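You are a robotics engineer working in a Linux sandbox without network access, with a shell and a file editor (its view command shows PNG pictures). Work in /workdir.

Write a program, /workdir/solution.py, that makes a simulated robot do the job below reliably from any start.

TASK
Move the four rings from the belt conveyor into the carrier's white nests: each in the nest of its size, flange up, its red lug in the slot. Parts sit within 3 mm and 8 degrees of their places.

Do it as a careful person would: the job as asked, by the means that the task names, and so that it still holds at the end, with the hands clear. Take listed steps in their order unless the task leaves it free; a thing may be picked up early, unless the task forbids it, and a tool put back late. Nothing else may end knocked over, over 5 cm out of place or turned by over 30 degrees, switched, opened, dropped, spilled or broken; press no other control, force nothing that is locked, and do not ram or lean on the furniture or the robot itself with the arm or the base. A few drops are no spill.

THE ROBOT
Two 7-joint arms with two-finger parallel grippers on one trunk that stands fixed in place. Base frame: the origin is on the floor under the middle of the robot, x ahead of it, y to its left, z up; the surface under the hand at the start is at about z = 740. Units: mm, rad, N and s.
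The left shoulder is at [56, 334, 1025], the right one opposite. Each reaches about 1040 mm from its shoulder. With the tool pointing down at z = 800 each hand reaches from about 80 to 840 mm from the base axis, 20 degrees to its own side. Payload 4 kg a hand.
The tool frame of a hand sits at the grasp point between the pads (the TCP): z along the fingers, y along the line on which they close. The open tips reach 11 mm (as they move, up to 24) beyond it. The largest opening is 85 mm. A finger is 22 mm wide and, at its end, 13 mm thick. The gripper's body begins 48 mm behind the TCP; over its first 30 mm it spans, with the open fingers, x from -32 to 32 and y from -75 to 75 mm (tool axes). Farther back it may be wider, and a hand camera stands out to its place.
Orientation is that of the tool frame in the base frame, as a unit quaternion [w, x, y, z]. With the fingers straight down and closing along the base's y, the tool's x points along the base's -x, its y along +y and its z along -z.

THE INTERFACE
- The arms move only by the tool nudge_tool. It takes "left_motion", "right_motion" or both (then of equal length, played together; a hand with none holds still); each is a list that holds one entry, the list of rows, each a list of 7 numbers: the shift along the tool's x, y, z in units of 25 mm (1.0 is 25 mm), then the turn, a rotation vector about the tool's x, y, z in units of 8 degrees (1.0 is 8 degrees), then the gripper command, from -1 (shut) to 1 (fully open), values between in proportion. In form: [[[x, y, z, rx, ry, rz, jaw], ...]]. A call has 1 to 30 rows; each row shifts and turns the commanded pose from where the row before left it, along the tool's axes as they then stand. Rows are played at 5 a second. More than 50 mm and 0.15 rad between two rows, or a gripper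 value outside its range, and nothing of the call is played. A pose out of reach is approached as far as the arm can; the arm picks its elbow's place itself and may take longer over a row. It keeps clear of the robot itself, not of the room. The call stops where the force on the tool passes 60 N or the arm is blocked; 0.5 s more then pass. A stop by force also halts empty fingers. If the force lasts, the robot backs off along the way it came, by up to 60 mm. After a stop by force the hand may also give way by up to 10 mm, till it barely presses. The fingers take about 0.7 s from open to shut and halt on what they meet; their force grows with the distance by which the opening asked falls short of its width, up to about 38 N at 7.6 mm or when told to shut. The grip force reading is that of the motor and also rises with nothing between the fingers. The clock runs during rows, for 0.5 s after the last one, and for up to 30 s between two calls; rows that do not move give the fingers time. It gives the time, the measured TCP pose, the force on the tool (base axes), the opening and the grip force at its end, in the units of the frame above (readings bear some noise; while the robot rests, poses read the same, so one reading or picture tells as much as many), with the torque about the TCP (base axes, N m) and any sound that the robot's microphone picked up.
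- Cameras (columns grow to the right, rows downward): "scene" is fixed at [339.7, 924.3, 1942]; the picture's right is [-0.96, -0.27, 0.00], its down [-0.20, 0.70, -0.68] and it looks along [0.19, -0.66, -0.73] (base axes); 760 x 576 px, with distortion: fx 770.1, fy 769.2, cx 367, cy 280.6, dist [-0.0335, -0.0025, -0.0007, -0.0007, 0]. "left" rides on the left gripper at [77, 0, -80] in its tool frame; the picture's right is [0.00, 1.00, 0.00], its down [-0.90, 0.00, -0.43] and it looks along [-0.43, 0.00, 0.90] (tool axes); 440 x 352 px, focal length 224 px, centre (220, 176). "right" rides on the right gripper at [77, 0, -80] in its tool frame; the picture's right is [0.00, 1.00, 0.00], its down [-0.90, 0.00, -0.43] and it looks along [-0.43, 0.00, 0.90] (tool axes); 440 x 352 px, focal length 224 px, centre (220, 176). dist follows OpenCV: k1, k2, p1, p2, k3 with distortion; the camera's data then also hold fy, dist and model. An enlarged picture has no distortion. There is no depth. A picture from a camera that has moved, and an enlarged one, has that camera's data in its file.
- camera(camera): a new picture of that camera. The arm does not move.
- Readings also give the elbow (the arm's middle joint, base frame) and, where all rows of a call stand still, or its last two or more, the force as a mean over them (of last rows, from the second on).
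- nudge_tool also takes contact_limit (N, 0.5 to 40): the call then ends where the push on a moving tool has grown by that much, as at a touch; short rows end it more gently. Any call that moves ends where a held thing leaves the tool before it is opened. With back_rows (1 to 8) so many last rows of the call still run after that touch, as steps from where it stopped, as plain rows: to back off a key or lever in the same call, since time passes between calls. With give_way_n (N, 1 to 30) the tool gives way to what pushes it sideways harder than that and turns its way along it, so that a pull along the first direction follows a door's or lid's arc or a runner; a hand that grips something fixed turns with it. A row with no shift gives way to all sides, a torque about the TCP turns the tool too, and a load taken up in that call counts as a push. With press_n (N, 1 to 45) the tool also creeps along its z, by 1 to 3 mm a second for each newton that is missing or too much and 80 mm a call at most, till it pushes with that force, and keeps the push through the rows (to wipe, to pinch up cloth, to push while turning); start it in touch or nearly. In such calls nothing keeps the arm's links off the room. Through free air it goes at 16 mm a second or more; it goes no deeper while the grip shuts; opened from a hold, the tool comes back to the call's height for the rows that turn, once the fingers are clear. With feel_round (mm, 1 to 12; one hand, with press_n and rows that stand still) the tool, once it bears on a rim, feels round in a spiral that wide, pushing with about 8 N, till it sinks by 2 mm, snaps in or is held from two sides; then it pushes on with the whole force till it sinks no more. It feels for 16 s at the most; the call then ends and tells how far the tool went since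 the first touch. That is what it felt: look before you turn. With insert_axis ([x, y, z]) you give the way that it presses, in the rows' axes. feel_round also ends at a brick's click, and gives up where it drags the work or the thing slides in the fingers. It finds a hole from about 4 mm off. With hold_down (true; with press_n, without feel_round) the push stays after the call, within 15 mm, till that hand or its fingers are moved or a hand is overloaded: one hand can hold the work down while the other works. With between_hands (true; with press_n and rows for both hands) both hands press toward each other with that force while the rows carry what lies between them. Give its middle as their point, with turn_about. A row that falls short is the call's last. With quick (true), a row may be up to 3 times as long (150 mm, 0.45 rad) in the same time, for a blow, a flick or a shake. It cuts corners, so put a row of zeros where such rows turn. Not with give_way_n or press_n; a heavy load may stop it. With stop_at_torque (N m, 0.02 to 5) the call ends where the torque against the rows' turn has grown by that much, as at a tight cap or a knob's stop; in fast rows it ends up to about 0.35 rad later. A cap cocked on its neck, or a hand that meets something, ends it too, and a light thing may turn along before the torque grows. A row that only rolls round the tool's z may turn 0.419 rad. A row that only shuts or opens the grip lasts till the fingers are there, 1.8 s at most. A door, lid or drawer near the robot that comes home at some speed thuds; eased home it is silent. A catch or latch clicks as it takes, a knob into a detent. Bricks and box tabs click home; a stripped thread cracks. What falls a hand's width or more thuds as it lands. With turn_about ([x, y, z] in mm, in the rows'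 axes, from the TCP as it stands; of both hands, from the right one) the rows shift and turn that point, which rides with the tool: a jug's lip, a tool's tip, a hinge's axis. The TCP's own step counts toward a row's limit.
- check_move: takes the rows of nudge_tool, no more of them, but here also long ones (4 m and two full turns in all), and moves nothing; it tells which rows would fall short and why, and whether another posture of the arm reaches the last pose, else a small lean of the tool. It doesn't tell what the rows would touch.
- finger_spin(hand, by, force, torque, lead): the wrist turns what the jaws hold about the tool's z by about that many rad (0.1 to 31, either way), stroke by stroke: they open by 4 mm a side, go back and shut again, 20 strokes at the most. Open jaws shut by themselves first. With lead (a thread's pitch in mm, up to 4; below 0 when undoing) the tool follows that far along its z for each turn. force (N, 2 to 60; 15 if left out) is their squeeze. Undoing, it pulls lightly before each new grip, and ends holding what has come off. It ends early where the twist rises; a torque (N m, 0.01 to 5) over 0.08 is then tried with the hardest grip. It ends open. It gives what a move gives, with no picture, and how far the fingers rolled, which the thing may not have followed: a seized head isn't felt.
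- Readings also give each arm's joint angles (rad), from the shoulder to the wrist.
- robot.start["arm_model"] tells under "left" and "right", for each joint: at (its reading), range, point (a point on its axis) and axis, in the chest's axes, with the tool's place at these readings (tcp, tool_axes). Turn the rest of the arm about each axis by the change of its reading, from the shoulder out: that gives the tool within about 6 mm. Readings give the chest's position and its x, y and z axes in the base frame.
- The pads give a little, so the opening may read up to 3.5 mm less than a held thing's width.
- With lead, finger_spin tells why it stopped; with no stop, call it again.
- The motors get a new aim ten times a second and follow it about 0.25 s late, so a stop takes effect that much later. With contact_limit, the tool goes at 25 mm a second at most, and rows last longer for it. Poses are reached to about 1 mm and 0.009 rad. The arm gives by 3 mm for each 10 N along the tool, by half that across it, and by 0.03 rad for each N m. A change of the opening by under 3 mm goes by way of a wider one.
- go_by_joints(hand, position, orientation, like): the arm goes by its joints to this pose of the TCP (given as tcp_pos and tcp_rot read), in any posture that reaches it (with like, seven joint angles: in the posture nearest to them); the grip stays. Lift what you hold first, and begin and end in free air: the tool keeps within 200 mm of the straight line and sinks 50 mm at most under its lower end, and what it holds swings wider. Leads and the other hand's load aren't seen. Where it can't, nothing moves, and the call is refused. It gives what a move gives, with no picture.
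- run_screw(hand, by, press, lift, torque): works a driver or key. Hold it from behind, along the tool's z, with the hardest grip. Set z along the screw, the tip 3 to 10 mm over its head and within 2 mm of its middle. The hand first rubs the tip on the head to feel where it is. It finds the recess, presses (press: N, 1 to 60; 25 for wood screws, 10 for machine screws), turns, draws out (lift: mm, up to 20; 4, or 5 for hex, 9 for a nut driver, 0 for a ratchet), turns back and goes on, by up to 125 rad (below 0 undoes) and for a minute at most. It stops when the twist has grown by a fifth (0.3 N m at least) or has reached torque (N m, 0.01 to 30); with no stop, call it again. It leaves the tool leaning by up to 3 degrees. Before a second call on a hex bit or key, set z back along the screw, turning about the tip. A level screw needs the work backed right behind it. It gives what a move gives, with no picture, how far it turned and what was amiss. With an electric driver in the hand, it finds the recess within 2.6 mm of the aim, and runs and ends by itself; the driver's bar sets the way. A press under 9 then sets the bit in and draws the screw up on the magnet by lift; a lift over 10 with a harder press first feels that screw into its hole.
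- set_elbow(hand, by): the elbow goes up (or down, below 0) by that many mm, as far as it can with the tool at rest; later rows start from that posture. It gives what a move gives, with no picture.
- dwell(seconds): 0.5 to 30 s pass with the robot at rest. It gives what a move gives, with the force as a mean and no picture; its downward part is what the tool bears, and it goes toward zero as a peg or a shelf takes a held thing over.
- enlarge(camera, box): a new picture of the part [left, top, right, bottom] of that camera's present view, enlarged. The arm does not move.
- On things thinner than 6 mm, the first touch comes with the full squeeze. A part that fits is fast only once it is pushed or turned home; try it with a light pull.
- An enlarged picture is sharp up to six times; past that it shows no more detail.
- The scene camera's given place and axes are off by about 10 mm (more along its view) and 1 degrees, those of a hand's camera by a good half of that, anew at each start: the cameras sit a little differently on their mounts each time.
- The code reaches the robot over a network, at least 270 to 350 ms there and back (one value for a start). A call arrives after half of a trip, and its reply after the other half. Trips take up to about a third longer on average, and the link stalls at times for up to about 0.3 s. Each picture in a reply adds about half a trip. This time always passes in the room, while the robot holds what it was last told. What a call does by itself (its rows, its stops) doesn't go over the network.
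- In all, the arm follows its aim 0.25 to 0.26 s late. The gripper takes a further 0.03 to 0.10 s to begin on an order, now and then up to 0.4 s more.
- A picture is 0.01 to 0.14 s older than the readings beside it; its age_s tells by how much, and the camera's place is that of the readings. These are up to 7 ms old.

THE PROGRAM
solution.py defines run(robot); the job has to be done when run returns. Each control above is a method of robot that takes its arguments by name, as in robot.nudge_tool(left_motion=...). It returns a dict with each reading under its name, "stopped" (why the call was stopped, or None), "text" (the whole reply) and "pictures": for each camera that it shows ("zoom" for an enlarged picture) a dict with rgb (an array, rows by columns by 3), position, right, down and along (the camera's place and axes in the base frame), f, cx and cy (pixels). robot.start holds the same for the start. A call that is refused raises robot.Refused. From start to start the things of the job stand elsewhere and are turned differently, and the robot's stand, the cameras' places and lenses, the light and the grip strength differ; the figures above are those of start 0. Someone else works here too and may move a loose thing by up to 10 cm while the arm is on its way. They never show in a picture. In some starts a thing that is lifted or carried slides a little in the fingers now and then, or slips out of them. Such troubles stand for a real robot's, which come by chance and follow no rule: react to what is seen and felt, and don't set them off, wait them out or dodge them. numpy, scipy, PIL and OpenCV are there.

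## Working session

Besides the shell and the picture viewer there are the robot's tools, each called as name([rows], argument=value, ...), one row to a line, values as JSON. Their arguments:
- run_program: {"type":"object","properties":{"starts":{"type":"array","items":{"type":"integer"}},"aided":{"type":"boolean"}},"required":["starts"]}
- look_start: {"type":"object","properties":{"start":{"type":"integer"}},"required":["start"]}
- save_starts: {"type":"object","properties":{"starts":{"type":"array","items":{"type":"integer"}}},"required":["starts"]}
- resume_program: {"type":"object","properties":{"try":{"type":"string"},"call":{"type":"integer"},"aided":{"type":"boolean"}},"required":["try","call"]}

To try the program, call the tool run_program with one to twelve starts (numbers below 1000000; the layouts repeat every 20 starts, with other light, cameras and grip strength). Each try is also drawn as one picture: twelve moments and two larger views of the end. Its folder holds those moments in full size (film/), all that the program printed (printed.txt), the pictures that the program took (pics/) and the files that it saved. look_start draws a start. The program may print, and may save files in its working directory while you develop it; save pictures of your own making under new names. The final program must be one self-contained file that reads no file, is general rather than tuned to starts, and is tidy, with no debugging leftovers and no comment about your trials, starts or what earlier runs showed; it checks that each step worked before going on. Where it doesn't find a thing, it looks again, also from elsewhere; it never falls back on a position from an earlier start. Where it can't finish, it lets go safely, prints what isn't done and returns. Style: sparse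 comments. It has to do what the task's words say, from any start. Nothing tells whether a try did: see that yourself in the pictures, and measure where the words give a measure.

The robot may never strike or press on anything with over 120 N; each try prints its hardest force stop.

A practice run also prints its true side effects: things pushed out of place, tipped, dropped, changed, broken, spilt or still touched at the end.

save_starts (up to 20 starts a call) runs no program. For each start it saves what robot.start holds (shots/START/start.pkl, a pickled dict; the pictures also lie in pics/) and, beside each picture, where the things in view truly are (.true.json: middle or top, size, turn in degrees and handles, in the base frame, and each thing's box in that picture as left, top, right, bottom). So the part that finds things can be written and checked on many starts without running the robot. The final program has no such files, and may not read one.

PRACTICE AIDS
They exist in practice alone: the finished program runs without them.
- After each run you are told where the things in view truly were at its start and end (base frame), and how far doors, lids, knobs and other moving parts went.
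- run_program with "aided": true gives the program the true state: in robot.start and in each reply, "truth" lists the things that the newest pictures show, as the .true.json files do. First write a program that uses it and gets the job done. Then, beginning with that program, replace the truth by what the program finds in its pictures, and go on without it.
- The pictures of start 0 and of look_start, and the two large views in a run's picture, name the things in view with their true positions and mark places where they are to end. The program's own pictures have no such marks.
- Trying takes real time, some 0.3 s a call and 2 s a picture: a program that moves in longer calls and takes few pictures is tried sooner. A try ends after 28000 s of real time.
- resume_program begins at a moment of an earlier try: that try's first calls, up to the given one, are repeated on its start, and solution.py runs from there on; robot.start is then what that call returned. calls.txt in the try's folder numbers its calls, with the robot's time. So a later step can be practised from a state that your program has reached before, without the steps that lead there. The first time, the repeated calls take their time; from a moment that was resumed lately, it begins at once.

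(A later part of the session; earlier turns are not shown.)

```bash
cd /workdir/dev && cat build.sh && wc -l *.py && cat p1_vision.py
```

```text
#!/bin/bash
cd /workdir/dev; cat p1_vision.py p2_arm.py p3_job.py > core.py
if [ "$1" = final ]; then cp core.py ../solution.py; else cat core.py harness.py > ../solution.py; fi
python3 -m pyflakes core.py 2>/dev/null; python3 -c "import core"
    30 ba0.py
    61 ba1.py
    48 ba2.py
   952 core.py
    13 dbg.py
    36 explore_head.py
    71 harness.py
   405 p1_vision.py
   239 p2_arm.py
   308 p3_job.py
    25 rect.py
     8 t1.py
    26 t_plan.py
    28 t_start.py
  2250 total
"""Load the four lugged rings from the belt conveyor into the carrier's nests.

Parts are found by fitting edge models to the hand cameras' pictures. Poses are 4 x 4 matrices
in the base frame (mm). A ring's or a nest's frame has its origin in the middle of the top face,
z up and x toward the lug or the slot. Sizes are numbered 0 (smallest) to 3.
"""
import itertools
from collections import namedtuple

import cv2
import numpy as np
from scipy.ndimage import map_coordinates, maximum_filter
from scipy.optimize import least_squares
from scipy.spatial.transform import Rotation

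NAMES = ("smallest", "small", "large", "largest")
TABLE = 740.0
BELT = TABLE + 60.0
PLATE = TABLE + 12.0
NEST_HEIGHT = 10.5
NEST_TOP = PLATE + NEST_HEIGHT
RING_HEIGHT = 34.0
FLANGE = 4.0
DEG = np.pi / 180

Fit = namedtuple("Fit", "pose quality points pixels normals")


# ---------------------------------------------------------------- poses

def shift(x=0.0, y=0.0, z=0.0):
    pose = np.eye(4)
    pose[:3, 3] = x, y, z
    return pose


def turn(x=0.0, y=0.0, z=0.0):
    pose = np.eye(4)
    pose[:3, :3] = Rotation.from_rotvec([x, y, z]).as_matrix()
    return pose


def step_pose(step):
    return shift(*step[:3]) @ turn(*step[3:])


def step_between(a, b):
    change = inv(a) @ b
    return np.r_[change[:3, 3], Rotation.from_matrix(change[:3, :3]).as_rotvec()]


def inv(pose):
    return np.linalg.inv(pose)


def apply(pose, points):
    return np.asarray(points) @ pose[:3, :3].T + pose[:3, 3]


def upright(x, y, z, yaw):
    return shift(x, y, z) @ turn(z=yaw)


def yaw_of(pose):
    return np.arctan2(pose[1, 0], pose[0, 0])


def tilt_of(pose):
    return np.arccos(np.clip(pose[2, 2], -1, 1))


def wrap(angle):
    return (angle + np.pi) % (2 * np.pi) - np.pi


def apart(a, b):
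    return np.linalg.norm(a[:2, 3] - b[:2, 3])


def corners(xs, ys, zs):
    return np.array(list(itertools.product(xs, ys, zs)), float)


DOWN = turn(x=np.pi)
MOUNT = shift(77, 0, -80) @ turn(y=-25.5 * DEG) @ turn(z=np.pi / 2)


def tip_reach(width):
    """How far the finger tips stand beyond the TCP at this opening."""
    return 57.15 * np.sqrt(1 - (width / 114.3 - 0.11) ** 2) - 33.2


# ---------------------------------------------------------------- edge models

class Shape:
    def __init__(self):
        self.points, self.tangents = np.zeros((0, 3)), np.zeros((0, 3))

    def add(self, points, tangents):
        self.points = np.vstack([self.points, points])
        self.tangents = np.vstack([self.tangents, tangents])

    def add_circle(self, radius, z, gap, count=48):
        edge = np.arcsin(gap / radius)
        a = np.linspace(edge, 2 * np.pi - edge, count)
        self.add(np.c_[radius * np.cos(a), radius * np.sin(a), np.full(count, z)],
                 np.c_[-np.sin(a), np.cos(a), np.zeros(count)])

    def add_line(self, a, b, count=5):
        a, b = np.array(a, float), np.array(b, float)
        self.add(a + np.outer(np.linspace(0.2, 0.8, count), b - a),
                 np.tile((b - a) / np.linalg.norm(b - a), (count, 1)))

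    def outline(self, eye):
        return self.points, self.tangents

    def edges(self, eye):
        """The edge points that the shape itself doesn't hide from eye, with their tangents."""
        points, tangents = self.outline(eye)
        rays = eye - points
        rays /= np.linalg.norm(rays, axis=1)[:, None]
        along = np.r_[0.4, 0.8, 1.3, 2:66:1.5]
        seen = ~self.inside(points[:, None] + rays[:, None] * along[:, None]).any(1)
        return points[seen], tangents[seen]


class Nest(Shape):
    def __init__(self, size):
        super().__init__()
        self.bore, self.radius, self.slot, self.chamfer = 16.5 + 3 * size, 24.6 + 3 * size, 4.0, 1.0
        for radius, z in ((self.radius, 0), (self.bore, -self.chamfer)):
            self.add_circle(radius, z, 6.5)
            self.add_circle(radius, -NEST_HEIGHT, 6.5, 32)
        for y, z in itertools.product((-self.slot, self.slot), (-self.chamfer, -NEST_HEIGHT)):
            self.add_line((self.bore, y, z), (self.radius - 0.5, y, z), 6)

    def inside(self, q):
        x, y, z = np.moveaxis(q, -1, 0)
        r, cut = np.hypot(x, y), np.maximum(0, z + self.chamfer) + 0.15
        wall = (r < self.radius - 0.15) & (r > self.bore + cut) & (z < -0.15)
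        return wall & ~((x > 0) & (abs(y) < self.slot + cut))


class Ring(Shape):
    def __init__(self, size):
        super().__init__()
        self.bore, self.body, self.radius = 10.0 + 3 * size, 16.0 + 3 * size, 19.0 + 3 * size
        self.lug, self.lug_half = self.radius + 2.75, 3.45
        self.cap = np.array([self.radius - 0.4, 0, -0.8])
        foot, cap_end = 0.5 - RING_HEIGHT, self.radius - 3.85
        self.add_circle(self.radius - 0.1, -0.2, 5)
        self.add_circle(self.bore + 0.1, 0, 1, 36)
        self.face = self.points, self.tangents
        self.add_circle(self.radius, -FLANGE, 5, 32)
        self.add_circle(self.body, foot, 5)
        self.add_circle(self.bore, foot, 1, 24)
        for side in (-1, 1):
            self.add_line((self.lug, side * self.lug_half, 0), (self.lug, side * self.lug_half, foot - 4), 10)
            self.add_line((cap_end, side * 3.35, 0.1), (self.lug, side * 3.35, 0.1))
        for x, z in ((self.lug, foot), (cap_end, 0.1)):
            self.add_line((x, -self.lug_half, z), (x, self.lug_half, z), 6)

    def outline(self, eye):
        distance = np.hypot(eye[0], eye[1])
        if distance < self.radius + 10:
            return self.points, self.tangents
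        a = np.arctan2(eye[1], eye[0]) + np.repeat([-1, 1], 8) * np.arccos(self.body / distance)
        limbs = np.c_[self.body * np.cos(a), self.body * np.sin(a), np.tile(np.linspace(-31, -8, 8), 2)]
        return np.vstack([self.points, limbs]), np.vstack([self.tangents, np.tile([0, 0, 1], (16, 1))])

    def inside(self, q):
        x, y, z = np.moveaxis(q, -1, 0)
        r = np.hypot(x, y)
        lug = (x > 0) & (x < self.lug - 0.15) & (abs(y) < self.lug_half - 0.2)
        flange = (r < self.radius - 0.25) & (z > 0.15 - FLANGE)
        solid = (r < self.body - 0.15) | flange | lug
        return solid & (r > self.bore + 0.25) & (z < -0.15) & (z > 0.65 - RING_HEIGHT)


NESTS = [Nest(size) for size in range(4)]
RINGS = [Ring(size) for size in range(4)]


# ---------------------------------------------------------------- pictures

class View:
    """A hand camera's picture with the camera's pose; what the fingers cover is masked."""

    def __init__(self, picture, tool, mount, width):
        self.rgb = np.asarray(picture["rgb"], np.float32)
        self.f, self.centre = picture["f"], np.array([picture["cx"], picture["cy"]]) - 0.5
        self.tool, self.pose = tool, tool @ mount
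        self.eye = self.pose[:3, 3]
        self.tensors = {}
        self.mask = np.zeros(self.rgb.shape[:2], np.uint8)
        tip, half = tip_reach(width), width / 2 + 0.5
        for side in (-1, 1):
            self.cover(apply(tool, corners((-12, 12), (side * half, side * (half + 15)), (tip + 1, tip - 40))))
            self.cover(apply(tool, corners((-17, 17), (side * half, side * 75), (tip - 40, -75))))

    def cover(self, points):
        hull = cv2.convexHull(np.round(self.project(points)).astype(np.int32))
        cv2.fillConvexPoly(self.mask, hull, 1)

    def project(self, points, camera=None):
        local = apply(inv(self.pose if camera is None else camera), points)
        return self.f * local[..., :2] / np.maximum(local[..., 2:], 1.0) + self.centre

    def ray(self, pixel):
        ray = self.pose[:3, :3] @ np.r_[(pixel - self.centre) / self.f, 1]
        return ray / np.linalg.norm(ray)

    def point_at(self, pixel, z):
        ray = self.ray(pixel)
        return self.eye + ray * (z - self.eye[2]) / min(ray[2], -1e-3)

    def scale(self, point):
        """Pixels per mm at this point."""
        return self.f / max((point - self.eye) @ self.pose[:3, 2], 20.0)

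    def shows(self, pixels):
        rows, columns = self.mask.shape
        u, v = np.round(pixels[..., 0]).astype(int), np.round(pixels[..., 1]).astype(int)
        within = (u > 1) & (u < columns - 2) & (v > 1) & (v < rows - 2)
        return within & (self.mask[np.clip(v, 0, rows - 1), np.clip(u, 0, columns - 1)] == 0)

    @staticmethod
    def sample(image, pixels):
        return map_coordinates(image, [pixels[..., 1], pixels[..., 0]], order=1, mode="nearest")

    def edge_strength(self, pixels, normals, blur):
        """The colour gradient along the normals, less its part across them."""
        blur = round(2 * max(blur, 1.0)) / 2
        if blur not in self.tensors:
            smooth = cv2.GaussianBlur(self.rgb, (0, 0), 0.8 * blur)
            gx, gy = (cv2.Sobel(smooth, -1, i, 1 - i) * blur / 8 for i in (1, 0))
            self.tensors[blur] = [(a * b).mean(2) for a, b in ((gx, gx), (gx, gy), (gy, gy))]
        xx, xy, yy = (self.sample(t, pixels) for t in self.tensors[blur])
        along = xx * normals[..., 0] ** 2 + 2 * xy * normals[..., 0] * normals[..., 1] + yy * normals[..., 1] ** 2
        return np.sqrt(np.maximum(along - 3 * (xx + yy - along), 0))

    def trace(self, points, tangents):
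        pixels = self.project(points)
        ahead = self.project(points + 0.1 * tangents) - pixels
        ahead /= np.linalg.norm(ahead, axis=-1, keepdims=True) + 1e-9
        return pixels, ahead[..., ::-1] * [-1, 1]

    def red_spots(self):
        """Middle pixel and area of each red patch."""
        red = self.rgb[..., 0]
        mask = (red - self.rgb[..., 1:].max(2)) / (red + 25) > 0.3
        _, _, stats, middles = cv2.connectedComponentsWithStats(mask.astype(np.uint8))
        return [(m, s[4]) for m, s in zip(middles[1:], stats[1:]) if s[4] >= 4]


def match_edges(view, pose, points, tangents, reach):
    """For each model point the picture's likeliest edge within reach pixels along its normal."""
    pixels, normals = view.trace(apply(pose, points), tangents @ pose[:3, :3].T)
    offsets = np.arange(-np.ceil(reach) - 1, np.ceil(reach) + 1.1, 0.5)
    profile = view.edge_strength(pixels[:, None] + normals[:, None] * offsets[:, None], normals[:, None], 1)
    before, here, after = profile[:, :-2], profile[:, 1:-1], profile[:, 2:]
    peaks = (here >= before) & (here > after) & (here > 2.0)
    merit = peaks * np.sqrt(here) * np.exp(-(offsets[1:-1] / reach) ** 2)
    best = np.arange(len(points)), merit.argmax(1)
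    wide = np.pad(profile, ((0, 0), (1, 1)), "edge")
    low, high = wide[:, :-4][best], wide[:, 4:][best]
    bend = np.minimum(low + high - 2 * here[best], -1e-6)
    offset = offsets[1:-1][best[1]] + np.clip(0.5 * (low - high) / bend, -0.5, 0.5)
    shown = view.shows(pixels)
    return pixels + normals * offset[:, None], normals, offset, peaks.any(1) & shown, shown


def fit_shape(view, shape, guess, spread, reach=2.5):
    """Refine a pose on the picture's edges. spread: the guess's uncertainty along and about its axes."""
    pose, scale, firm = guess, view.scale(guess[:3, 3]), 1 / np.asarray(spread, float) ** 2
    for span in np.array([1, 0.75, 0.5, 0.35, 0.25, 0.25]) * reach * scale:
        span = max(span, 1.3)
        points, tangents = shape.edges(apply(inv(pose), view.eye))
        pixels, normals, _, found, _ = match_edges(view, pose, points, tangents, span)
        if found.sum() < 25:
            return Fit(guess, 0.0, None, None, None)
        points, pixels, normals = points[found], pixels[found], normals[found]
        for _ in range(4):
            relative = inv(view.pose) @ pose
            local = apply(relative, points)
            plane = local[:, :2] / local[:, 2:]
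            error = ((view.f * plane + view.centre - pixels) * normals).sum(1)
            pull = (np.c_[normals, -(normals * plane).sum(1)] * view.f / local[:, 2:]) @ relative[:3, :3]
            jacobian = np.c_[pull, np.cross(points, pull)]
            weight = 1 / (1 + (error / (0.4 * span)) ** 2) / max(1, span / 2) ** 2
            normal = jacobian.T @ (jacobian * weight[:, None]) + np.diag(firm)
            gradient = jacobian.T @ (weight * error) + firm * step_between(guess, pose)
            pose = pose @ step_pose(-np.linalg.solve(normal, gradient))
    points, tangents = shape.edges(apply(inv(pose), view.eye))
    tolerance = max(0.7, 0.4 * scale)
    pixels, normals, offset, found, shown = match_edges(view, pose, points, tangents, 1.5 * tolerance)
    good = found & (abs(offset) < tolerance)
    quality = good.sum() / max(shown.sum(), 0.45 * len(points), 1)
    return Fit(pose, quality, points[good], pixels[good], normals[good])


def best_fit(view, shape, guesses, spread, keep=3):
    """Rank many guesses by the edges under them and refine the best few."""
    guesses = np.asarray(guesses)
    blur = 0.8 * view.scale(guesses[0][:3, 3])

    def support(poses, points, tangents):
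        rotations = np.swapaxes(poses[:, :3, :3], 1, 2)
        pixels, normals = view.trace(points @ rotations + poses[:, None, :3, 3], tangents @ rotations)
        strength = view.edge_strength(pixels, normals, blur) * view.shows(pixels)
        return (strength / (strength + 5)).mean(1)

    if len(guesses) > 8 * keep:
        points, tangents = shape.edges(apply(inv(guesses.mean(0)), view.eye)) \
            if np.linalg.det(guesses.mean(0)) > 0.7 else shape.face
        guesses = guesses[np.argsort(-support(guesses, points, tangents))[:8 * keep]]
    merit = [support(g[None], *shape.edges(apply(inv(g), view.eye)))[0] for g in guesses]
    fits = [fit_shape(view, shape, guesses[i], spread) for i in np.argsort(merit)[::-1][:keep]]
    return max(fits, key=lambda fit: fit.quality)


def spot_nests(view):
    """Empty nests in a wide picture, as {size: Fit}."""
    pitch = 1.5
    grid = np.stack(np.meshgrid(np.arange(150, 900, pitch), np.arange(-650, 650, pitch), [NEST_TOP],
                                indexing="ij"), -1)[:, :, 0]
    pixels, grey = view.project(grid), view.rgb.min(2)
    plan = view.sample(grey, pixels)
    radius = pitch * np.hypot(*np.mgrid[-27:28, -27:28])
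    angles = np.arange(0, 360, 3) * DEG
    found = []
    for size, nest in enumerate(NESTS):
        template = ((radius > nest.bore) & (radius < nest.radius)).astype(np.float32)
        score = np.pad(cv2.matchTemplate(plan, template, cv2.TM_CCOEFF_NORMED), 27) * view.shows(pixels)
        for i, j in np.argwhere((score == maximum_filter(score, 21)) & (score > 0.55)):
            rim = grid[i, j] + (nest.bore + 4) * np.c_[np.cos(angles), np.sin(angles), 0 * angles]
            rim = view.project(rim)
            level = view.sample(grey, rim)
            gap = np.where(view.shows(rim), np.roll(level, 1) + level + np.roll(level, -1), np.inf) / 3
            if np.median(level) < 110 or gap.min() > 0.75 * np.median(level):
                continue
            guess = upright(*grid[i, j], angles[gap.argmin()])
            fit = fit_shape(view, nest, guess, (5, 5, 3, 0.01, 0.01, 0.15))
            middle = view.sample(grey, view.project(fit.pose[None, :3, 3]))[0]
            if fit.quality > 0.6 and abs(fit.pose[2, 3] - NEST_TOP) < 14 and middle < 0.5 * np.median(level):
                found.append((size, fit))
    return distinct(found, lambda fit: fit.quality - abs(fit.pose[2, 3] - NEST_TOP) / 100)


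def distinct(found, merit):
    """The best fit for each size, no two of them in one place."""
    chosen = {}
    for size, fit in sorted(found, key=lambda item: -merit(item[1])):
        if size not in chosen and all(apart(fit.pose, other.pose) > 25 for other in chosen.values()):
            chosen[size] = fit
    return chosen


def on_cap(ring, orientations, places):
    """Ring poses, in every orientation, whose red cap lies at each of the places."""
    poses = np.repeat(np.asarray(orientations), len(places), 0)
    poses[:, :3, 3] = np.tile(places, (len(orientations), 1)) - poses[:, :3, :3] @ ring.cap
    return poses


YAWS = [turn(z=a * DEG) for a in range(0, 360, 4)]


def spot_rings(view, sizes, floor):
    """Rings of these sizes that stand flange up at the height floor, as {size: Fit}."""
    top, found = floor + RING_HEIGHT, []
    for pixel, area in view.red_spots():
        cap = view.point_at(pixel, top - 0.8)
        if not 12 < area / view.scale(cap) ** 2 < 130 or np.linalg.norm(cap - view.eye) > 600:
            continue
        for size in sizes:
            fit = best_fit(view, RINGS[size], on_cap(RINGS[size], YAWS, [cap]), (4, 4, 2, 0.015, 0.015, 0.15), 2)
            if fit.quality > 0.4 and abs(fit.pose[2, 3] - top) < 12:
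                found.append((size, fit))
    return distinct(found, lambda fit: fit.quality - abs(fit.pose[2, 3] - top) / 100)


def spot_conveyor(view):
    """The conveyor's frame, from the light barrier's red reflector and the green belt beside it.

    The origin is in the middle of the belt at the light barrier; y runs up the belt.
    """
    green = (view.rgb[..., 1] - np.maximum(view.rgb[..., 0], view.rgb[..., 2])) / (view.rgb[..., 1] + 15)
    green = np.clip(green, 0, 0.2)
    along = np.arange(-15, 200, 5)
    belt, rails = corners((-34, -31, 0, 31, 34), along, [0]), corners((-45, -42, 42, 45), along, [3])
    best, best_score = None, 0.06
    for pixel, area in view.red_spots():
        place = view.point_at(pixel, BELT + 16)
        if not 60 < area / view.scale(place) ** 2 < 600:
            continue
        for angle in np.arange(360) * DEG:
            frame = upright(place[0], place[1], BELT, angle) @ shift(x=46)
            pixels = [view.project(apply(frame, points)) for points in (belt, rails)]
            shown = [view.shows(p) for p in pixels]
            if min(s.mean() for s in shown) > 0.4:
                inner, outer = (view.sample(green, p[s]).mean() for p, s in zip(pixels, shown))
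                if inner - outer > best_score:
                    best, best_score = frame, inner - outer
    return best
```

```bash
cd /workdir/dev && cat p2_arm.py
```

```text
def calibrate(sightings, nests):
    """Adjust the camera's mount and the nests to edges seen from several turns of the wrist.

    sightings is a list of (view, {size: Fit}). Returns the mount's correction and the nests.
    """
    sizes = sorted({size for _, fits in sightings for size in fits})
    spread = np.r_[4, 4, 4, 0.008, 0.008, 0.008, np.tile([20, 20, 0.3], len(sizes)),
                   np.tile([0.9, 0.9, 0.9, 0.002, 0.002, 0.002], len(sightings))]

    def unpack(x):
        x = x * spread
        moves = x[6:6 + 3 * len(sizes)].reshape(-1, 3)
        placed = {size: upright(*(nests[size][:2, 3] + move[:2]), NEST_TOP, yaw_of(nests[size]) + move[2])
                  for size, move in zip(sizes, moves)}
        return step_pose(x[:6]), placed, x[6 + 3 * len(sizes):].reshape(-1, 6)

    def errors(x):
        correction, placed, slips = unpack(x)
        out = [x]
        for (view, fits), slip in zip(sightings, slips):
            camera = view.tool @ step_pose(slip) @ inv(view.tool) @ view.pose @ correction
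            for size, fit in fits.items():
                pixels = view.project(apply(placed[size], fit.points), camera)
                out.append(((pixels - fit.pixels) * fit.normals).sum(1) / 0.7)
        return np.concatenate(out)

    result = least_squares(errors, np.zeros(len(spread)))
    if np.sqrt(np.mean(result.fun ** 2)) > 0.8 or abs(result.x).max() > 4.5:
        return None
    return unpack(result.x)[:2]


# ---------------------------------------------------------------- arms

class Setback(Exception):
    """A step didn't work out."""


OPEN = 85.0
CRUISE = BELT + 76.0


def lean_of(pose):
    return step_between(upright(*pose[:3, 3], yaw_of(pose)) @ DOWN, pose)[3:]


def at_height(pose, z):
    return shift(z=z - pose[2, 3]) @ pose


def glide(a, b, swing, pace):
    """Tool poses from a to b, at most pace mm apart, turning by swing about the vertical."""
    way, lean = b[:3, 3] - a[:3, 3], lean_of(a)
    change = lean_of(b) - lean
    count = int(np.ceil(max(np.linalg.norm(way) / pace, (abs(swing) + np.linalg.norm(change)) / 0.14, 1)))
    return [upright(*(a[:3, 3] + t * way), yaw_of(a) + t * swing) @ DOWN @ turn(*(lean + t * change))
            for t in np.arange(1, count + 1) / count]


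class Arm:
    def __init__(self, robot, side):
        self.robot, self.side = robot, side
        model = robot.start["arm_model"][side]
        joints = np.array(model["point"])
        self.shoulder = joints[1] + robot.start["chest position"]
        self.upper, self.fore = np.linalg.norm(joints[3] - joints[1]), np.linalg.norm(joints[5] - joints[3])
        self.hand = np.linalg.norm(model["tcp"] - joints[5])
        self.roll_sense = -np.sign(np.dot(model["axis"][6], model["tool_axes"][2]))
        self.outward = np.sign(self.shoulder[1])
        self.mount, self.calibrated, self.parked = MOUNT, False, False
        self.opening = OPEN
        self.pose = np.eye(4)
        self.read(robot.start, trust=1)

    def read(self, reply, trust):
        pose = shift(*reply[self.side + "_tcp_pos"])
        pose[:3, :3] = Rotation.from_quat(np.roll(reply[self.side + "_tcp_rot"], -1)).as_matrix()
        self.width = reply[self.side + "_width"]
        self.wrist_roll = self.roll_sense * reply[self.side + "_joint angles"][6]
        self.blend(pose, trust)

    def blend(self, reading, trust):
        """Readings are noisy, so they only pull at the reckoned pose, unless that is plainly off."""
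        step = step_between(self.pose, reading)
        lost = np.linalg.norm(step[:3]) > 7 or np.linalg.norm(step[3:]) > 0.03
        self.pose = reading if lost else self.pose @ step_pose(trust * step)

    def posture(self, pose):
        """With the elbow up: the reach to spare, the wrist's roll and the wrist's bearing."""
        span = pose[:3, 3] - self.hand * pose[:3, 2] - self.shoulder
        length = np.linalg.norm(span)
        line = span / length
        up = np.array([0, 0, 1]) - line[2] * line
        foot = (self.upper ** 2 - self.fore ** 2 + length ** 2) / (2 * length)
        rise = np.sqrt(max(self.upper ** 2 - foot ** 2, 0))
        forearm = (span - foot * line - rise * up / np.linalg.norm(up)) @ pose[:3, :3]
        return self.upper + self.fore - length, np.arctan2(forearm[1], forearm[0]), np.arctan2(span[1], span[0])

    def swing(self, a, b, roll=None):
        """The turn from a to b that keeps the wrist's roll inside its range."""
        (_, roll_a, bearing_a), (_, roll_b, bearing_b) = self.posture(a), self.posture(b)
        roll_a = roll_a if roll is None else roll + wrap(roll_a - roll)
        rough = roll_b - roll_a + wrap(bearing_b - bearing_a)
        return rough + wrap(yaw_of(b) - yaw_of(a) - rough)

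    def rolled(self, place, roll):
        """The tool pointing down at place, with the wrist at this roll."""
        return upright(*place, np.arctan2(*(place - self.shoulder)[1::-1]) + roll) @ DOWN

    def rows(self, poses):
        steps = [step_between(a, b) for a, b in zip([self.pose] + poses, poses)]
        jaw = float(np.clip(2 * self.opening / OPEN - 1, -1, 1))
        return {self.side + "_motion": [[[*(s[:3] / 25).tolist(), *(s[3:] / (8 * DEG)).tolist(), jaw]
                                         for s in steps]]}

    def follow(self, poses, **options):
        """Move through the poses. Returns None if all went through, else why the move ended."""
        self.parked = False
        for first in range(0, len(poses), 30):
            part = poses[first:first + 30]
            reply = self.robot.nudge_tool(**self.rows(part), **options)
            short = next((key for key in reply if "out of reach" in key), None)
            self.pose = part[-1]
            self.read(reply, trust=1 if reply["stopped"] or short else 0.35)
            if reply["stopped"] or apart(self.pose, part[-1]) > 7 or short:
                return reply["stopped"] or short or "the hand fell short"
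        return None

    def line(self, goal, pace=20.0, **options):
        return self.follow(glide(self.pose, goal, wrap(yaw_of(goal) - yaw_of(self.pose)), pace), **options)

    def travel(self, goal):
        """Go to goal with the empty hand, above all that stands on the belt and the carrier."""
        start, end = (at_height(pose, max(pose[2, 3], CRUISE)) for pose in (self.pose, goal))
        poses = glide(self.pose, start, 0, 25) if self.pose[2, 3] < CRUISE - 3 else []
        poses += glide(start, end, self.swing(start, end, self.wrist_roll), 40)
        poses += glide(end, goal, 0, 20) if goal[2, 3] < CRUISE - 1 else []
        trouble = self.follow(poses)
        if trouble:
            raise Setback(f"the {self.side} hand didn't arrive: {trouble}")

    def park(self):
        if not self.parked:
            place = self.shoulder + [230, 270 * self.outward, -40]
            self.travel(self.rolled(place, -0.5 * self.outward))
            self.parked = True

    def set_opening(self, opening):
        self.opening = opening
        self.follow([self.pose] * 2)

    def view_of(self, picture):
        camera = shift(*picture["position"])
        axes = np.array([picture["right"], picture["down"], picture["along"]]).T
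        camera[:3, :3] = Rotation.from_matrix(axes).as_matrix()
        self.blend(camera @ inv(MOUNT), 0.3)
        self.lens = getattr(self, "lens", picture)
        return View(picture, self.pose, self.mount, self.width)

    def look(self):
        return self.view_of(self.robot.camera(camera=self.side)["pictures"][self.side])

    def zoom(self, places, radius):
        """An enlarged view that holds a ball of this radius round each place."""
        local = apply(inv(self.pose @ self.mount), np.atleast_2d(places))
        depth = np.maximum(local[:, 2:], 40)
        pixels = self.lens["f"] * local[:, :2] / depth + [self.lens["cx"], self.lens["cy"]]
        margin = self.lens["f"] * radius / depth * np.sqrt(1 + (local[:, :2] / depth) ** 2)
        low, high = (pixels - margin).min(0), (pixels + margin).max(0)
        frame = np.array(self.lens["rgb"].shape[1::-1])
        half = frame * np.clip(((high - low) / frame).max(), 1 / 5, 1) / 2
        middle = np.clip((low + high) / 2, half, frame - half)
        box = [int(round(v)) for v in (*(middle - half), *(middle + half))]
        return self.view_of(self.robot.enlarge(camera=self.side, box=box)["pictures"]["zoom"])


# ---------------------------------------------------------------- planning

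Block = namedtuple("Block", "pose half radius")
Grip = namedtuple("Grip", "cost side angle lean depth gap")
Plan = namedtuple("Plan", "arm grip hold")

GRIPS = sorted(
    Grip(abs(angle) / 20 + 5 * (back > 0) + abs(lean) / 3 + (19 - depth) * 0.8 + (8 - gap) / 2,
         side, angle + back, lean, depth, gap)
    for side, angle, back, lean, depth, gap in itertools.product(
        ("left", "right"), range(-45, 46, 15), (0, 180), range(-30, 31, 6), (19, 15, 10), (8, 4)))


def hold_of(grip, ring):
    """The tool's pose in the ring's frame: pads on the flange, the tips depth below its top."""
    back = grip.depth - FLANGE / 2 - tip_reach(2 * ring.radius)
    return upright(0, 0, -FLANGE / 2, grip.angle * DEG) @ DOWN @ turn(y=grip.lean * DEG) @ shift(z=back)


def hand_points(*widths):
    """Points on the underside of the hand and its camera, in the tool frame."""
    points = [corners((-32, 0, 32), np.linspace(-75, 75, 7), [-48]), corners((60, 80, 100), (-18, 0, 18), [-63])]
    for width, side in itertools.product(widths, (-1, 1)):
        half, tip = width / 2, tip_reach(width)
        points.append(corners(np.linspace(-11, 11, 5), side * (half + np.array([0, 6.5, 13])), (tip, tip - 12)))
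        points.append(corners((-13, 0, 13), [side * (half + 18)], [tip - 25]))
        points.append(corners((-17, 0, 17), [side * (half + 30)], [tip - 42]))
    return np.vstack(points)


def ring_points(ring):
    """Points round a ring's foot and flange, in its frame."""
    a = np.arange(0, 360, 15) * DEG
    rims = [np.c_[r * np.cos(a), r * np.sin(a), np.full(len(a), z)]
            for r, z in ((ring.body, -RING_HEIGHT), (ring.radius, -FLANGE), (ring.radius, 0))]
    return np.vstack(rims + [corners([ring.lug], (-ring.lug_half, ring.lug_half), (0, -RING_HEIGHT))])


def clearance(points, blocks):
    """The least distance of the points from the table and from blocks that stand on it."""
    least = points[..., 2].min() - TABLE
    for block in blocks:
        local = apply(inv(block.pose), points)
        beside = np.linalg.norm(np.maximum(abs(local[..., :2]) - block.half, 0), axis=-1) - block.radius
        least = min(least, np.hypot(np.maximum(beside, 0), np.maximum(local[..., 2], 0)).min())
    return least


def conveyor_blocks(frame):
    """The belt with its rails, the end stop, the light barrier's two posts and the motor."""
    boxes = (((0, 350, 3), (60, 402)), ((0, -34.5, 22), (60, 6.5)), ((-45.5, 0, 25), (3, 10)),
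             ((52, 0, 30), (11, 13)), ((90, 50, 12), (30, 80)))
    return [Block(frame @ shift(*top), np.array(half), 0) for top, half in boxes]


def ring_blocks(ring, pose):
    if tilt_of(pose) > 15 * DEG:
        middle, top = apply(pose, [0, 0, -RING_HEIGHT / 2]), apply(pose, ring_points(ring))[:, 2].max()
        return [Block(shift(middle[0], middle[1], top), 0, ring.radius + 7)]
    level = upright(*pose[:3, 3], yaw_of(pose))
    return [Block(level, 0, ring.radius), Block(level @ shift(x=ring.radius), 3.5, 0)]
```

```bash
cd /workdir/dev && cat p3_job.py && cat harness.py
```

```text
# ---------------------------------------------------------------- the job

SURVEY_HEIGHT = BELT + 190.0


class Job:
    def __init__(self, robot):
        self.robot = robot
        self.arms = {side: Arm(robot, side) for side in ("left", "right")}
        self.first_views = [arm.view_of(robot.start["pictures"][side]) for side, arm in self.arms.items()]
        self.nests, self.rings, self.conveyor = {}, {}, None
        self.spurned = set()

    def use(self, arm):
        """One arm works while the other waits at its side."""
        for other in self.arms.values():
            if other is not arm:
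                other.park()
        return arm

    def nearest_arm(self, place):
        return self.use(min(self.arms.values(), key=lambda arm: np.linalg.norm(arm.shoulder[:2] - place[:2])))

    def look_down(self, place, height=SURVEY_HEIGHT):
        """Bring the nearer hand's camera above place, or as near as it gets, and take a picture."""
        arm = self.nearest_arm(np.asarray(place))
        pose = upright(place[0] - MOUNT[0, 3], place[1], height, 0) @ DOWN
        while arm.posture(pose)[0] < 25:
            pose = shift(*(0.02 * (arm.shoulder - pose[:3, 3]))[:2]) @ pose
        arm.opening = OPEN
        arm.travel(pose)
        return arm, arm.look()

    def sweep(self, near):
        """Camera places that cover the table within reach, the nearest first."""
        places = corners((380, 550, 720), (-390, -130, 130, 390), [0])[:, :2]
        return sorted(places, key=lambda place: np.linalg.norm((place - near) * [3, 1]))

    # ---- finding things

    def find_nests(self):
        views = itertools.chain(self.first_views, (self.look_down(p)[1] for p in self.sweep([550, 0])))
        found = []
        for count, view in enumerate(views):
            found += spot_nests(view).items()
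            self.nests = {size: fit.pose for size, fit in distinct(found, lambda fit: fit.quality).items()}
            if count > 0 and len(self.nests) == 4:
                return
        raise Setback("the carrier's four nests weren't found")

    def calibrate_camera(self, arm):
        self.use(arm)
        middle = np.mean([pose[:3, 3] for pose in self.nests.values()], 0)
        for height in (140, 170, 120):
            sense, sightings = np.sign(arm.wrist_roll) or 1, []
            for roll in (125, 15, -95):
                arm.travel(arm.rolled(middle + [0, 25 * arm.outward, height], sense * roll * DEG))
                view = arm.look()
                fits = {size: fit for size, fit in spot_nests(view).items() if apart(fit.pose, self.nests[size]) < 35}
                sightings += [(view, fits)] if len(fits) > 1 else []
            result = calibrate(sightings, self.nests) if len(sightings) > 1 else None
            if result:
                arm.mount, arm.calibrated = arm.mount @ result[0], True
                self.nests.update(result[1])
                return
        raise Setback(f"the {arm.side} camera's views of the nests don't agree")

    def inspect(self, arm, pose, sizes):
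        """A close look at a ring that seems to stand at pose. Returns {size: Fit}."""
        view = arm.zoom(apply(pose, [[0, 0, 0], [0, 0, -20]]), RINGS[max(sizes)].radius + 14)
        found = spot_rings(view, sizes, pose[2, 3] - RING_HEIGHT)
        return {size: fit for size, fit in found.items() if fit.quality > 0.6}

    def note(self, size, pose):
        self.rings = {other: place for other, place in self.rings.items() if apart(place, pose) > 30}
        self.rings[size] = pose

    def take_in(self, arm, view, floors=(BELT,)):
        """Note the rings in a wide picture, with a close look at each that is new or has moved."""
        for floor in floors:
            for size, fit in spot_rings(view, range(4), floor).items():
                if size not in self.rings or apart(fit.pose, self.rings[size]) > 6:
                    for size, close in self.inspect(arm, at_height(fit.pose, floor + RING_HEIGHT), range(4)).items():
                        self.note(size, close.pose)

    def survey(self, side):
        arm = self.arms[side]
        for y in (130, 390):
            _, view = self.look_down([720, y * arm.outward])
            self.take_in(arm, view)
            conveyor = spot_conveyor(view)
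            if conveyor is not None and (self.conveyor is None or apart(conveyor, view.pose) < self.seen_from):
                self.conveyor, self.seen_from = conveyor, apart(conveyor, view.pose)

    def search(self, size, near):
        for place in [near + [40, 0]] + self.sweep(near):
            self.take_in(*self.look_down(place), floors=(BELT, PLATE, TABLE))
            if size in self.rings:
                return
        raise Setback("it isn't to be seen")

    # ---- planning

    def seat(self, size):
        return self.nests[size] @ shift(z=RING_HEIGHT - NEST_HEIGHT)

    def seated(self, size):
        if size not in self.rings:
            return False
        step = step_between(self.seat(size), self.rings[size])
        return np.hypot(*step[:2]) < 5 and abs(step[2]) < 4 and np.hypot(*step[3:5]) < 4 * DEG and abs(step[5]) < 7 * DEG

    def blocks(self, without):
        blocks = [] if self.conveyor is None else conveyor_blocks(self.conveyor)
        blocks += [Block(pose, 0, NESTS[size].radius) for size, pose in self.nests.items()]
        for size, pose in self.rings.items():
            blocks += ring_blocks(RINGS[size], pose) if size != without else []
        return blocks

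    def route(self, arm, size, start, hold, goal):
        """Tool poses that carry a ring from start to above goal, as low as is clear; None if out of reach."""
        points = np.vstack([apply(inv(hold), ring_points(RINGS[size])), hand_points(2 * RINGS[size].radius)])
        blocks, end = self.blocks(without=size), shift(z=24) @ goal @ hold
        swing = arm.swing(start, end)
        for rise, inward in itertools.product((16, 30, 46, 75, 110), (0, 60)):
            height = max(start[2, 3] + rise, end[2, 3])
            lifted, above = at_height(start, height), at_height(end, height)
            aside = shift(x=min(above[0, 3] - lifted[0, 3], 0) - inward) @ lifted
            across = glide(lifted, aside, 0, 25) + glide(aside, shift(x=-inward) @ above, swing, 25)
            across += glide(across[-1], above, 0, 25) if inward else []
            if min(arm.posture(pose)[0] for pose in across) < 10:
                continue
            if clearance(np.array([apply(pose, points) for pose in across]), blocks) > 8:
                return glide(start, lifted, 0, 10) + across + glide(above, end, 0, 15)
        return None

    def rate(self, size, grip, goal, blocks):
        """What a grip costs for this move, with its tight spots counted in; inf if it won't do."""
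        arm, ring = self.arms[grip.side], RINGS[size]
        hold = hold_of(grip, ring)
        pick, place = self.rings[size] @ hold, goal @ hold
        spare, roll, _ = np.array([arm.posture(p) for p in (at_height(pick, CRUISE), pick, place, shift(z=50) @ place)]).T
        if spare.min() < 12 or abs(roll).max() > 162 * DEG:
            return np.inf
        hand = hand_points(2 * ring.radius, 2 * (ring.radius + grip.gap))
        room = min(clearance(apply(pick, hand), blocks), clearance(apply(place, hand), blocks) + 2)
        if room < 2.5:
            return np.inf
        return (grip.cost + max(0, 45 - spare.min()) / 6 + max(0, abs(roll).max() / DEG - 135) / 8
                + max(0, 6 - room) * 2 + abs(roll[1] - roll[2]) / 4)

    def plan(self, size, goal, keep=None):
        blocks, rated = self.blocks(without=size), []
        for grip in GRIPS:
            if len(rated) >= 12 and grip.cost > sorted(rated)[11][0]:
                break
            cost = np.inf if (size, grip) in self.spurned else self.rate(size, grip, goal, blocks)
            rated += [(cost - 2 * (grip == keep), grip)] if cost < np.inf else []
        for _, grip in sorted(rated):
            arm, hold = self.arms[grip.side], hold_of(grip, RINGS[size])
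            if self.route(arm, size, self.rings[size] @ hold, hold, goal):
                return Plan(arm, grip, hold)
        raise Setback("no grip reaches both it and its place")

    # ---- handling

    def refresh(self, arm, size):
        """Look again at the ring and its neighbours. Returns whether it is still where it was."""
        before = self.rings[size]
        self.take_in(arm, arm.look())
        fit = self.inspect(arm, self.rings.get(size, before), [size]).get(size)
        if fit is None:
            self.rings.pop(size, None)
            raise Setback("it is no longer where it was")
        self.note(size, fit.pose)
        return apart(before, fit.pose) < 10 and abs(wrap(yaw_of(before) - yaw_of(fit.pose))) < 15 * DEG

    def standing(self, size):
        """The ring's pose, set level on what it stands on if it is nearly so."""
        pose = self.rings[size]
        top = min((BELT, PLATE, TABLE), key=lambda z: abs(z + RING_HEIGHT - pose[2, 3])) + RING_HEIGHT
        level = tilt_of(pose) < 4 * DEG and abs(top - pose[2, 3]) < 4
        return upright(*pose[:2, 3], top, yaw_of(pose)) if level else pose

    def approach(self, size, goal):
        plan = self.plan(size, goal)
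        for _ in range(5):
            arm = self.use(plan.arm)
            arm.opening = 2 * (RINGS[size].radius + plan.grip.gap)
            arm.travel(shift(z=plan.grip.depth + 22) @ self.standing(size) @ plan.hold)
            unmoved, grip = self.refresh(arm, size), plan.grip
            plan = self.plan(size, goal, keep=grip)
            if unmoved and plan.grip == grip:
                return plan
        raise Setback("it keeps moving")

    def see_ring(self, view, size, guess):
        """The ring between the fingers, which may have slid or pivoted from guess."""
        ring = RINGS[size]
        fit = fit_shape(view, ring, guess, (3, 3, 3, 0.06, 0.06, 0.1))
        cap = apply(guess, ring.cap)
        spots = [pixel for pixel, area in view.red_spots() if 12 < area / view.scale(cap) ** 2 < 150]
        if spots:
            ray = view.ray(min(spots, key=lambda pixel: np.linalg.norm(pixel - view.project(cap))))
            places = view.eye + np.outer(np.linalg.norm(cap - view.eye) + np.arange(-10, 19, 2), ray)
            turns = [view.tool @ turn(y=pitch * DEG) @ inv(view.tool) @ guess @ turn(z=yaw * DEG)
                     for pitch in range(-30, 31, 6) for yaw in range(-20, 21, 4)]
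            guesses = on_cap(ring, turns, places)
            guesses = guesses[np.argsort(abs(apply(inv(view.tool), guesses[:, :3, 3])[:, 1]))[:600]]
            fit = max(fit, best_fit(view, ring, guesses, (3, 3, 3, 0.1, 0.1, 0.1)), key=lambda f: f.quality)
        return fit.pose if fit.quality > 0.5 else None

    def holding(self, arm, size):
        return arm.opening == 0 and abs(arm.width - 2 * RINGS[size].radius) < 4.5

    def pick(self, plan, size):
        arm, ring = plan.arm, RINGS[size]
        pose = self.standing(size)
        arm.line(shift(z=plan.grip.depth + 8) @ pose @ plan.hold)
        if arm.line(pose @ plan.hold, pace=4, contact_limit=6):
            self.spurned.add((size, plan.grip))
            raise Setback("the fingers met something on their way down")
        seen = self.see_ring(arm.zoom(apply(pose, [[0, 0, 0], [0, 0, -25]]), ring.radius + 14), size, pose)
        if seen is None or apart(seen, pose) > 6:
            raise Setback("it isn't between the fingers")
        if apart(seen, arm.pose @ inv(plan.hold)) > 1:
            arm.line(shift(*(seen - arm.pose @ inv(plan.hold))[:2, 3]) @ arm.pose)
        arm.set_opening(0)
        if not self.holding(arm, size):
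            raise Setback("the fingers didn't close on its flange")

    def sight(self, arm, size, hold):
        """The held ring and its nest from one picture: the tool in the ring's frame, and the nest."""
        ring, held = RINGS[size], arm.pose @ inv(hold)
        view = arm.zoom([held[:3, 3], self.nests[size][:3, 3]], ring.radius + 11)
        held = self.see_ring(view, size, view.tool @ inv(hold))
        if held is None:
            raise Setback("it isn't seen in the fingers")
        view.cover(apply(held, ring_points(ring) * [1.06, 1.06, 1.03]))
        guesses = [self.nests[size] @ shift(x, y) for x, y in itertools.product((-3, 0, 3), repeat=2)]
        nest = best_fit(view, NESTS[size], guesses, (3, 3, 1.5, 0.005, 0.005, 0.02))
        good = nest.quality > 0.5 and apart(nest.pose, self.nests[size]) < 7
        return inv(held) @ view.tool, nest.pose if good else self.nests[size]

    def insert(self, arm, size, hold):
        for attempt in range(4):
            for _ in range(4):
                hold, nest = self.sight(arm, size, hold)
                poised = nest @ shift(z=RING_HEIGHT + 5)
                error = step_between(poised @ shift(z=-RING_HEIGHT), arm.pose @ inv(hold) @ shift(z=-RING_HEIGHT))
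                if np.hypot(*error[:2]) < 0.7 and abs(error[2]) < 3 and np.linalg.norm(error[3:]) < 1.5 * DEG:
                    break
                arm.line(poised @ hold, pace=6)
            arm.line(nest @ shift(z=RING_HEIGHT - NEST_HEIGHT - 2) @ hold, pace=2.5, contact_limit=14)
            hold, _ = self.sight(arm, size, hold)
            foot = inv(nest) @ arm.pose @ inv(hold) @ shift(z=-RING_HEIGHT)
            if foot[2, 3] < 4 - NEST_HEIGHT and tilt_of(foot) < 5 * DEG:
                return
            arm.line(shift(z=12 - foot[2, 3]) @ arm.pose, pace=6)
        raise Setback("it doesn't go into its nest")

    def load(self, size):
        goal = self.seat(size)
        plan = self.approach(size, goal)
        arm = plan.arm
        self.pick(plan, size)
        route = self.route(arm, size, arm.pose, plan.hold, goal)
        del self.rings[size]
        trouble = arm.follow(route)
        if trouble or not self.holding(arm, size):
            raise Setback(f"it was lost on the way: {trouble}")
        self.insert(arm, size, plan.hold)
        arm.set_opening(2 * (RINGS[size].radius + plan.grip.gap))
        arm.line(shift(z=50) @ arm.pose, pace=12)
        self.rings[size] = goal
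        self.refresh(arm, size)
        if not self.seated(size):
            raise Setback("it doesn't sit in its nest")

    def work(self):
        self.find_nests()
        for side, arm in self.arms.items():
            self.calibrate_camera(arm)
            self.survey(side)
        for size in range(4):
            near = np.array([700.0, 0.0])
            for _ in range(3):
                try:
                    if size not in self.rings:
                        self.search(size, near)
                    if not self.seated(size):
                        self.load(size)
                    break
                except Setback as setback:
                    print(f"{NAMES[size]} ring: {setback}")
                    for arm in self.arms.values():
                        if not arm.parked:
                            near = arm.pose[:2, 3]
                            arm.line(shift(z=30) @ arm.pose)
                            self.robot.camera(camera="scene")
        for arm in self.arms.values():
            arm.park()


def run(robot):
    Job(robot).work()


# ---- development harness
import pickle, time, functools
np.set_printoptions(precision=2, suppress=True, linewidth=200)
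import builtins
_LOG = open('log.txt', 'w') if __name__ != 'core' else None
def _log(*a): builtins.print(*a, file=_LOG, flush=True)
def print(*a): _log('>>>', *a); builtins.print(f'[{_T[0]:.0f}]', *[str(x)[:150] for x in a])
_REC = []
_T = [0.0]
def _p(T):
    return f"({T[0,3]:.1f},{T[1,3]:.1f},{T[2,3]:.1f} yaw {yaw_of(T)/DEG:.1f} tilt {min(tilt_of(T),np.pi-tilt_of(T))/DEG:.1f})"
def _f(x):
    if isinstance(x, Fit): return f"q{x.quality:.2f}{_p(x.pose)}"
    if isinstance(x, Plan): return str(tuple(x.grip))
    if isinstance(x, np.ndarray) and x.shape == (4, 4): return _p(x)
    if isinstance(x, dict): return '{' + ', '.join(f"{k}:{_f(v)}" for k, v in x.items()) + '}'
    if isinstance(x, tuple): return '(' + ', '.join(_f(v) for v in x) + ')'
    if isinstance(x, list): return '[' + ', '.join(_f(v) for v in x) + ']'
    if isinstance(x, (Arm, View, Job)): return ''
    return str(x)
def _slim(a):
    if isinstance(a, View):
        return dict(view=1, rgb=a.rgb.astype(np.uint8), f=a.f, centre=a.centre, tool=a.tool, pose=a.pose, mask=a.mask.copy())
    if isinstance(a, (Job, Arm)): return None
    if isinstance(a, Fit): return ('fit', a.pose, a.quality)
    if isinstance(a, dict): return {k: _slim(v) for k, v in a.items()}
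    if isinstance(a, (tuple, list)): return [_slim(v) for v in a]
    if isinstance(a, Shape): return (type(a).__name__, a.bore)
    return a
def _wrap(owner, name, record=False):
    fn = owner[name] if isinstance(owner, dict) else getattr(owner, name, None)
    if fn is None: return
    def w(*a, **k):
        t = time.process_time()
        try:
            r = fn(*a, **k)
        except Setback as e:
            _log(f"[{_T[0]:.0f}] {name} SETBACK {e}"); raise
        _log(f"[{_T[0]:.0f}] {name} -> {_f(r)} ({time.process_time()-t:.1f}s)")
        if record: _REC.append((name, _T[0], _slim(a), _slim(r)))
        return r
    if isinstance(owner, dict): owner[name] = w
    else: setattr(owner, name, w)
for _n in ('spot_nests', 'spot_rings', 'spot_conveyor', 'spot_fallen'):
    if _n in globals(): _wrap(globals(), _n, True)
_wrap(globals(), 'calibrate')
for _n in ('plan', 'pick', 'sight', 'insert', 'load', 'search'): _wrap(Job, _n)
_wrap(Job, 'see_ring', True)
class _Spy:
    def __init__(s, robot): s._r = robot; s.start = robot.start; s.Refused = robot.Refused; s.n = 0
    def __getattr__(s, name):
        def call(**k):
            r = getattr(s._r, name)(**k); s.n += 1
            if 'time' in r: _T[0] = r['time']
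            if name == 'nudge_tool':
                h = 'left' if 'left_motion' in k else 'right'
                extra = {a: b for a, b in r.items() if not a.startswith(('left_', 'right_', 'chest', 'left joints', 'right joints')) and a not in ('text', 'time', 'pictures', 'truth') and b}
                _log(f"   #{s.n} {h[0]} {len(k[h+'_motion'][0])}r", r[h + '_tcp_pos'], 'F', r[h + '_contact_force'], 'w', r[h + '_width'], 'q', np.round(r[h + '_joint angles'], 1), k.get('contact_limit', ''), str(extra)[:230] if extra else '')
            elif name not in ('camera', 'enlarge'): _log(f"   #{s.n}", name, r['text'][:400])
            if 'truth' in r and name == 'enlarge':
                _log('      truth', [(t['name'][:8], t['centre'], t['yaw'], t['tilt']) for t in r['truth'] if 'ring' in t['name']])
            return r
        return call
_run = run
def run(robot):
    try:
        _run(_Spy(robot))
    finally:
        pickle.dump(_REC, open('rec.pkl', 'wb'))
```

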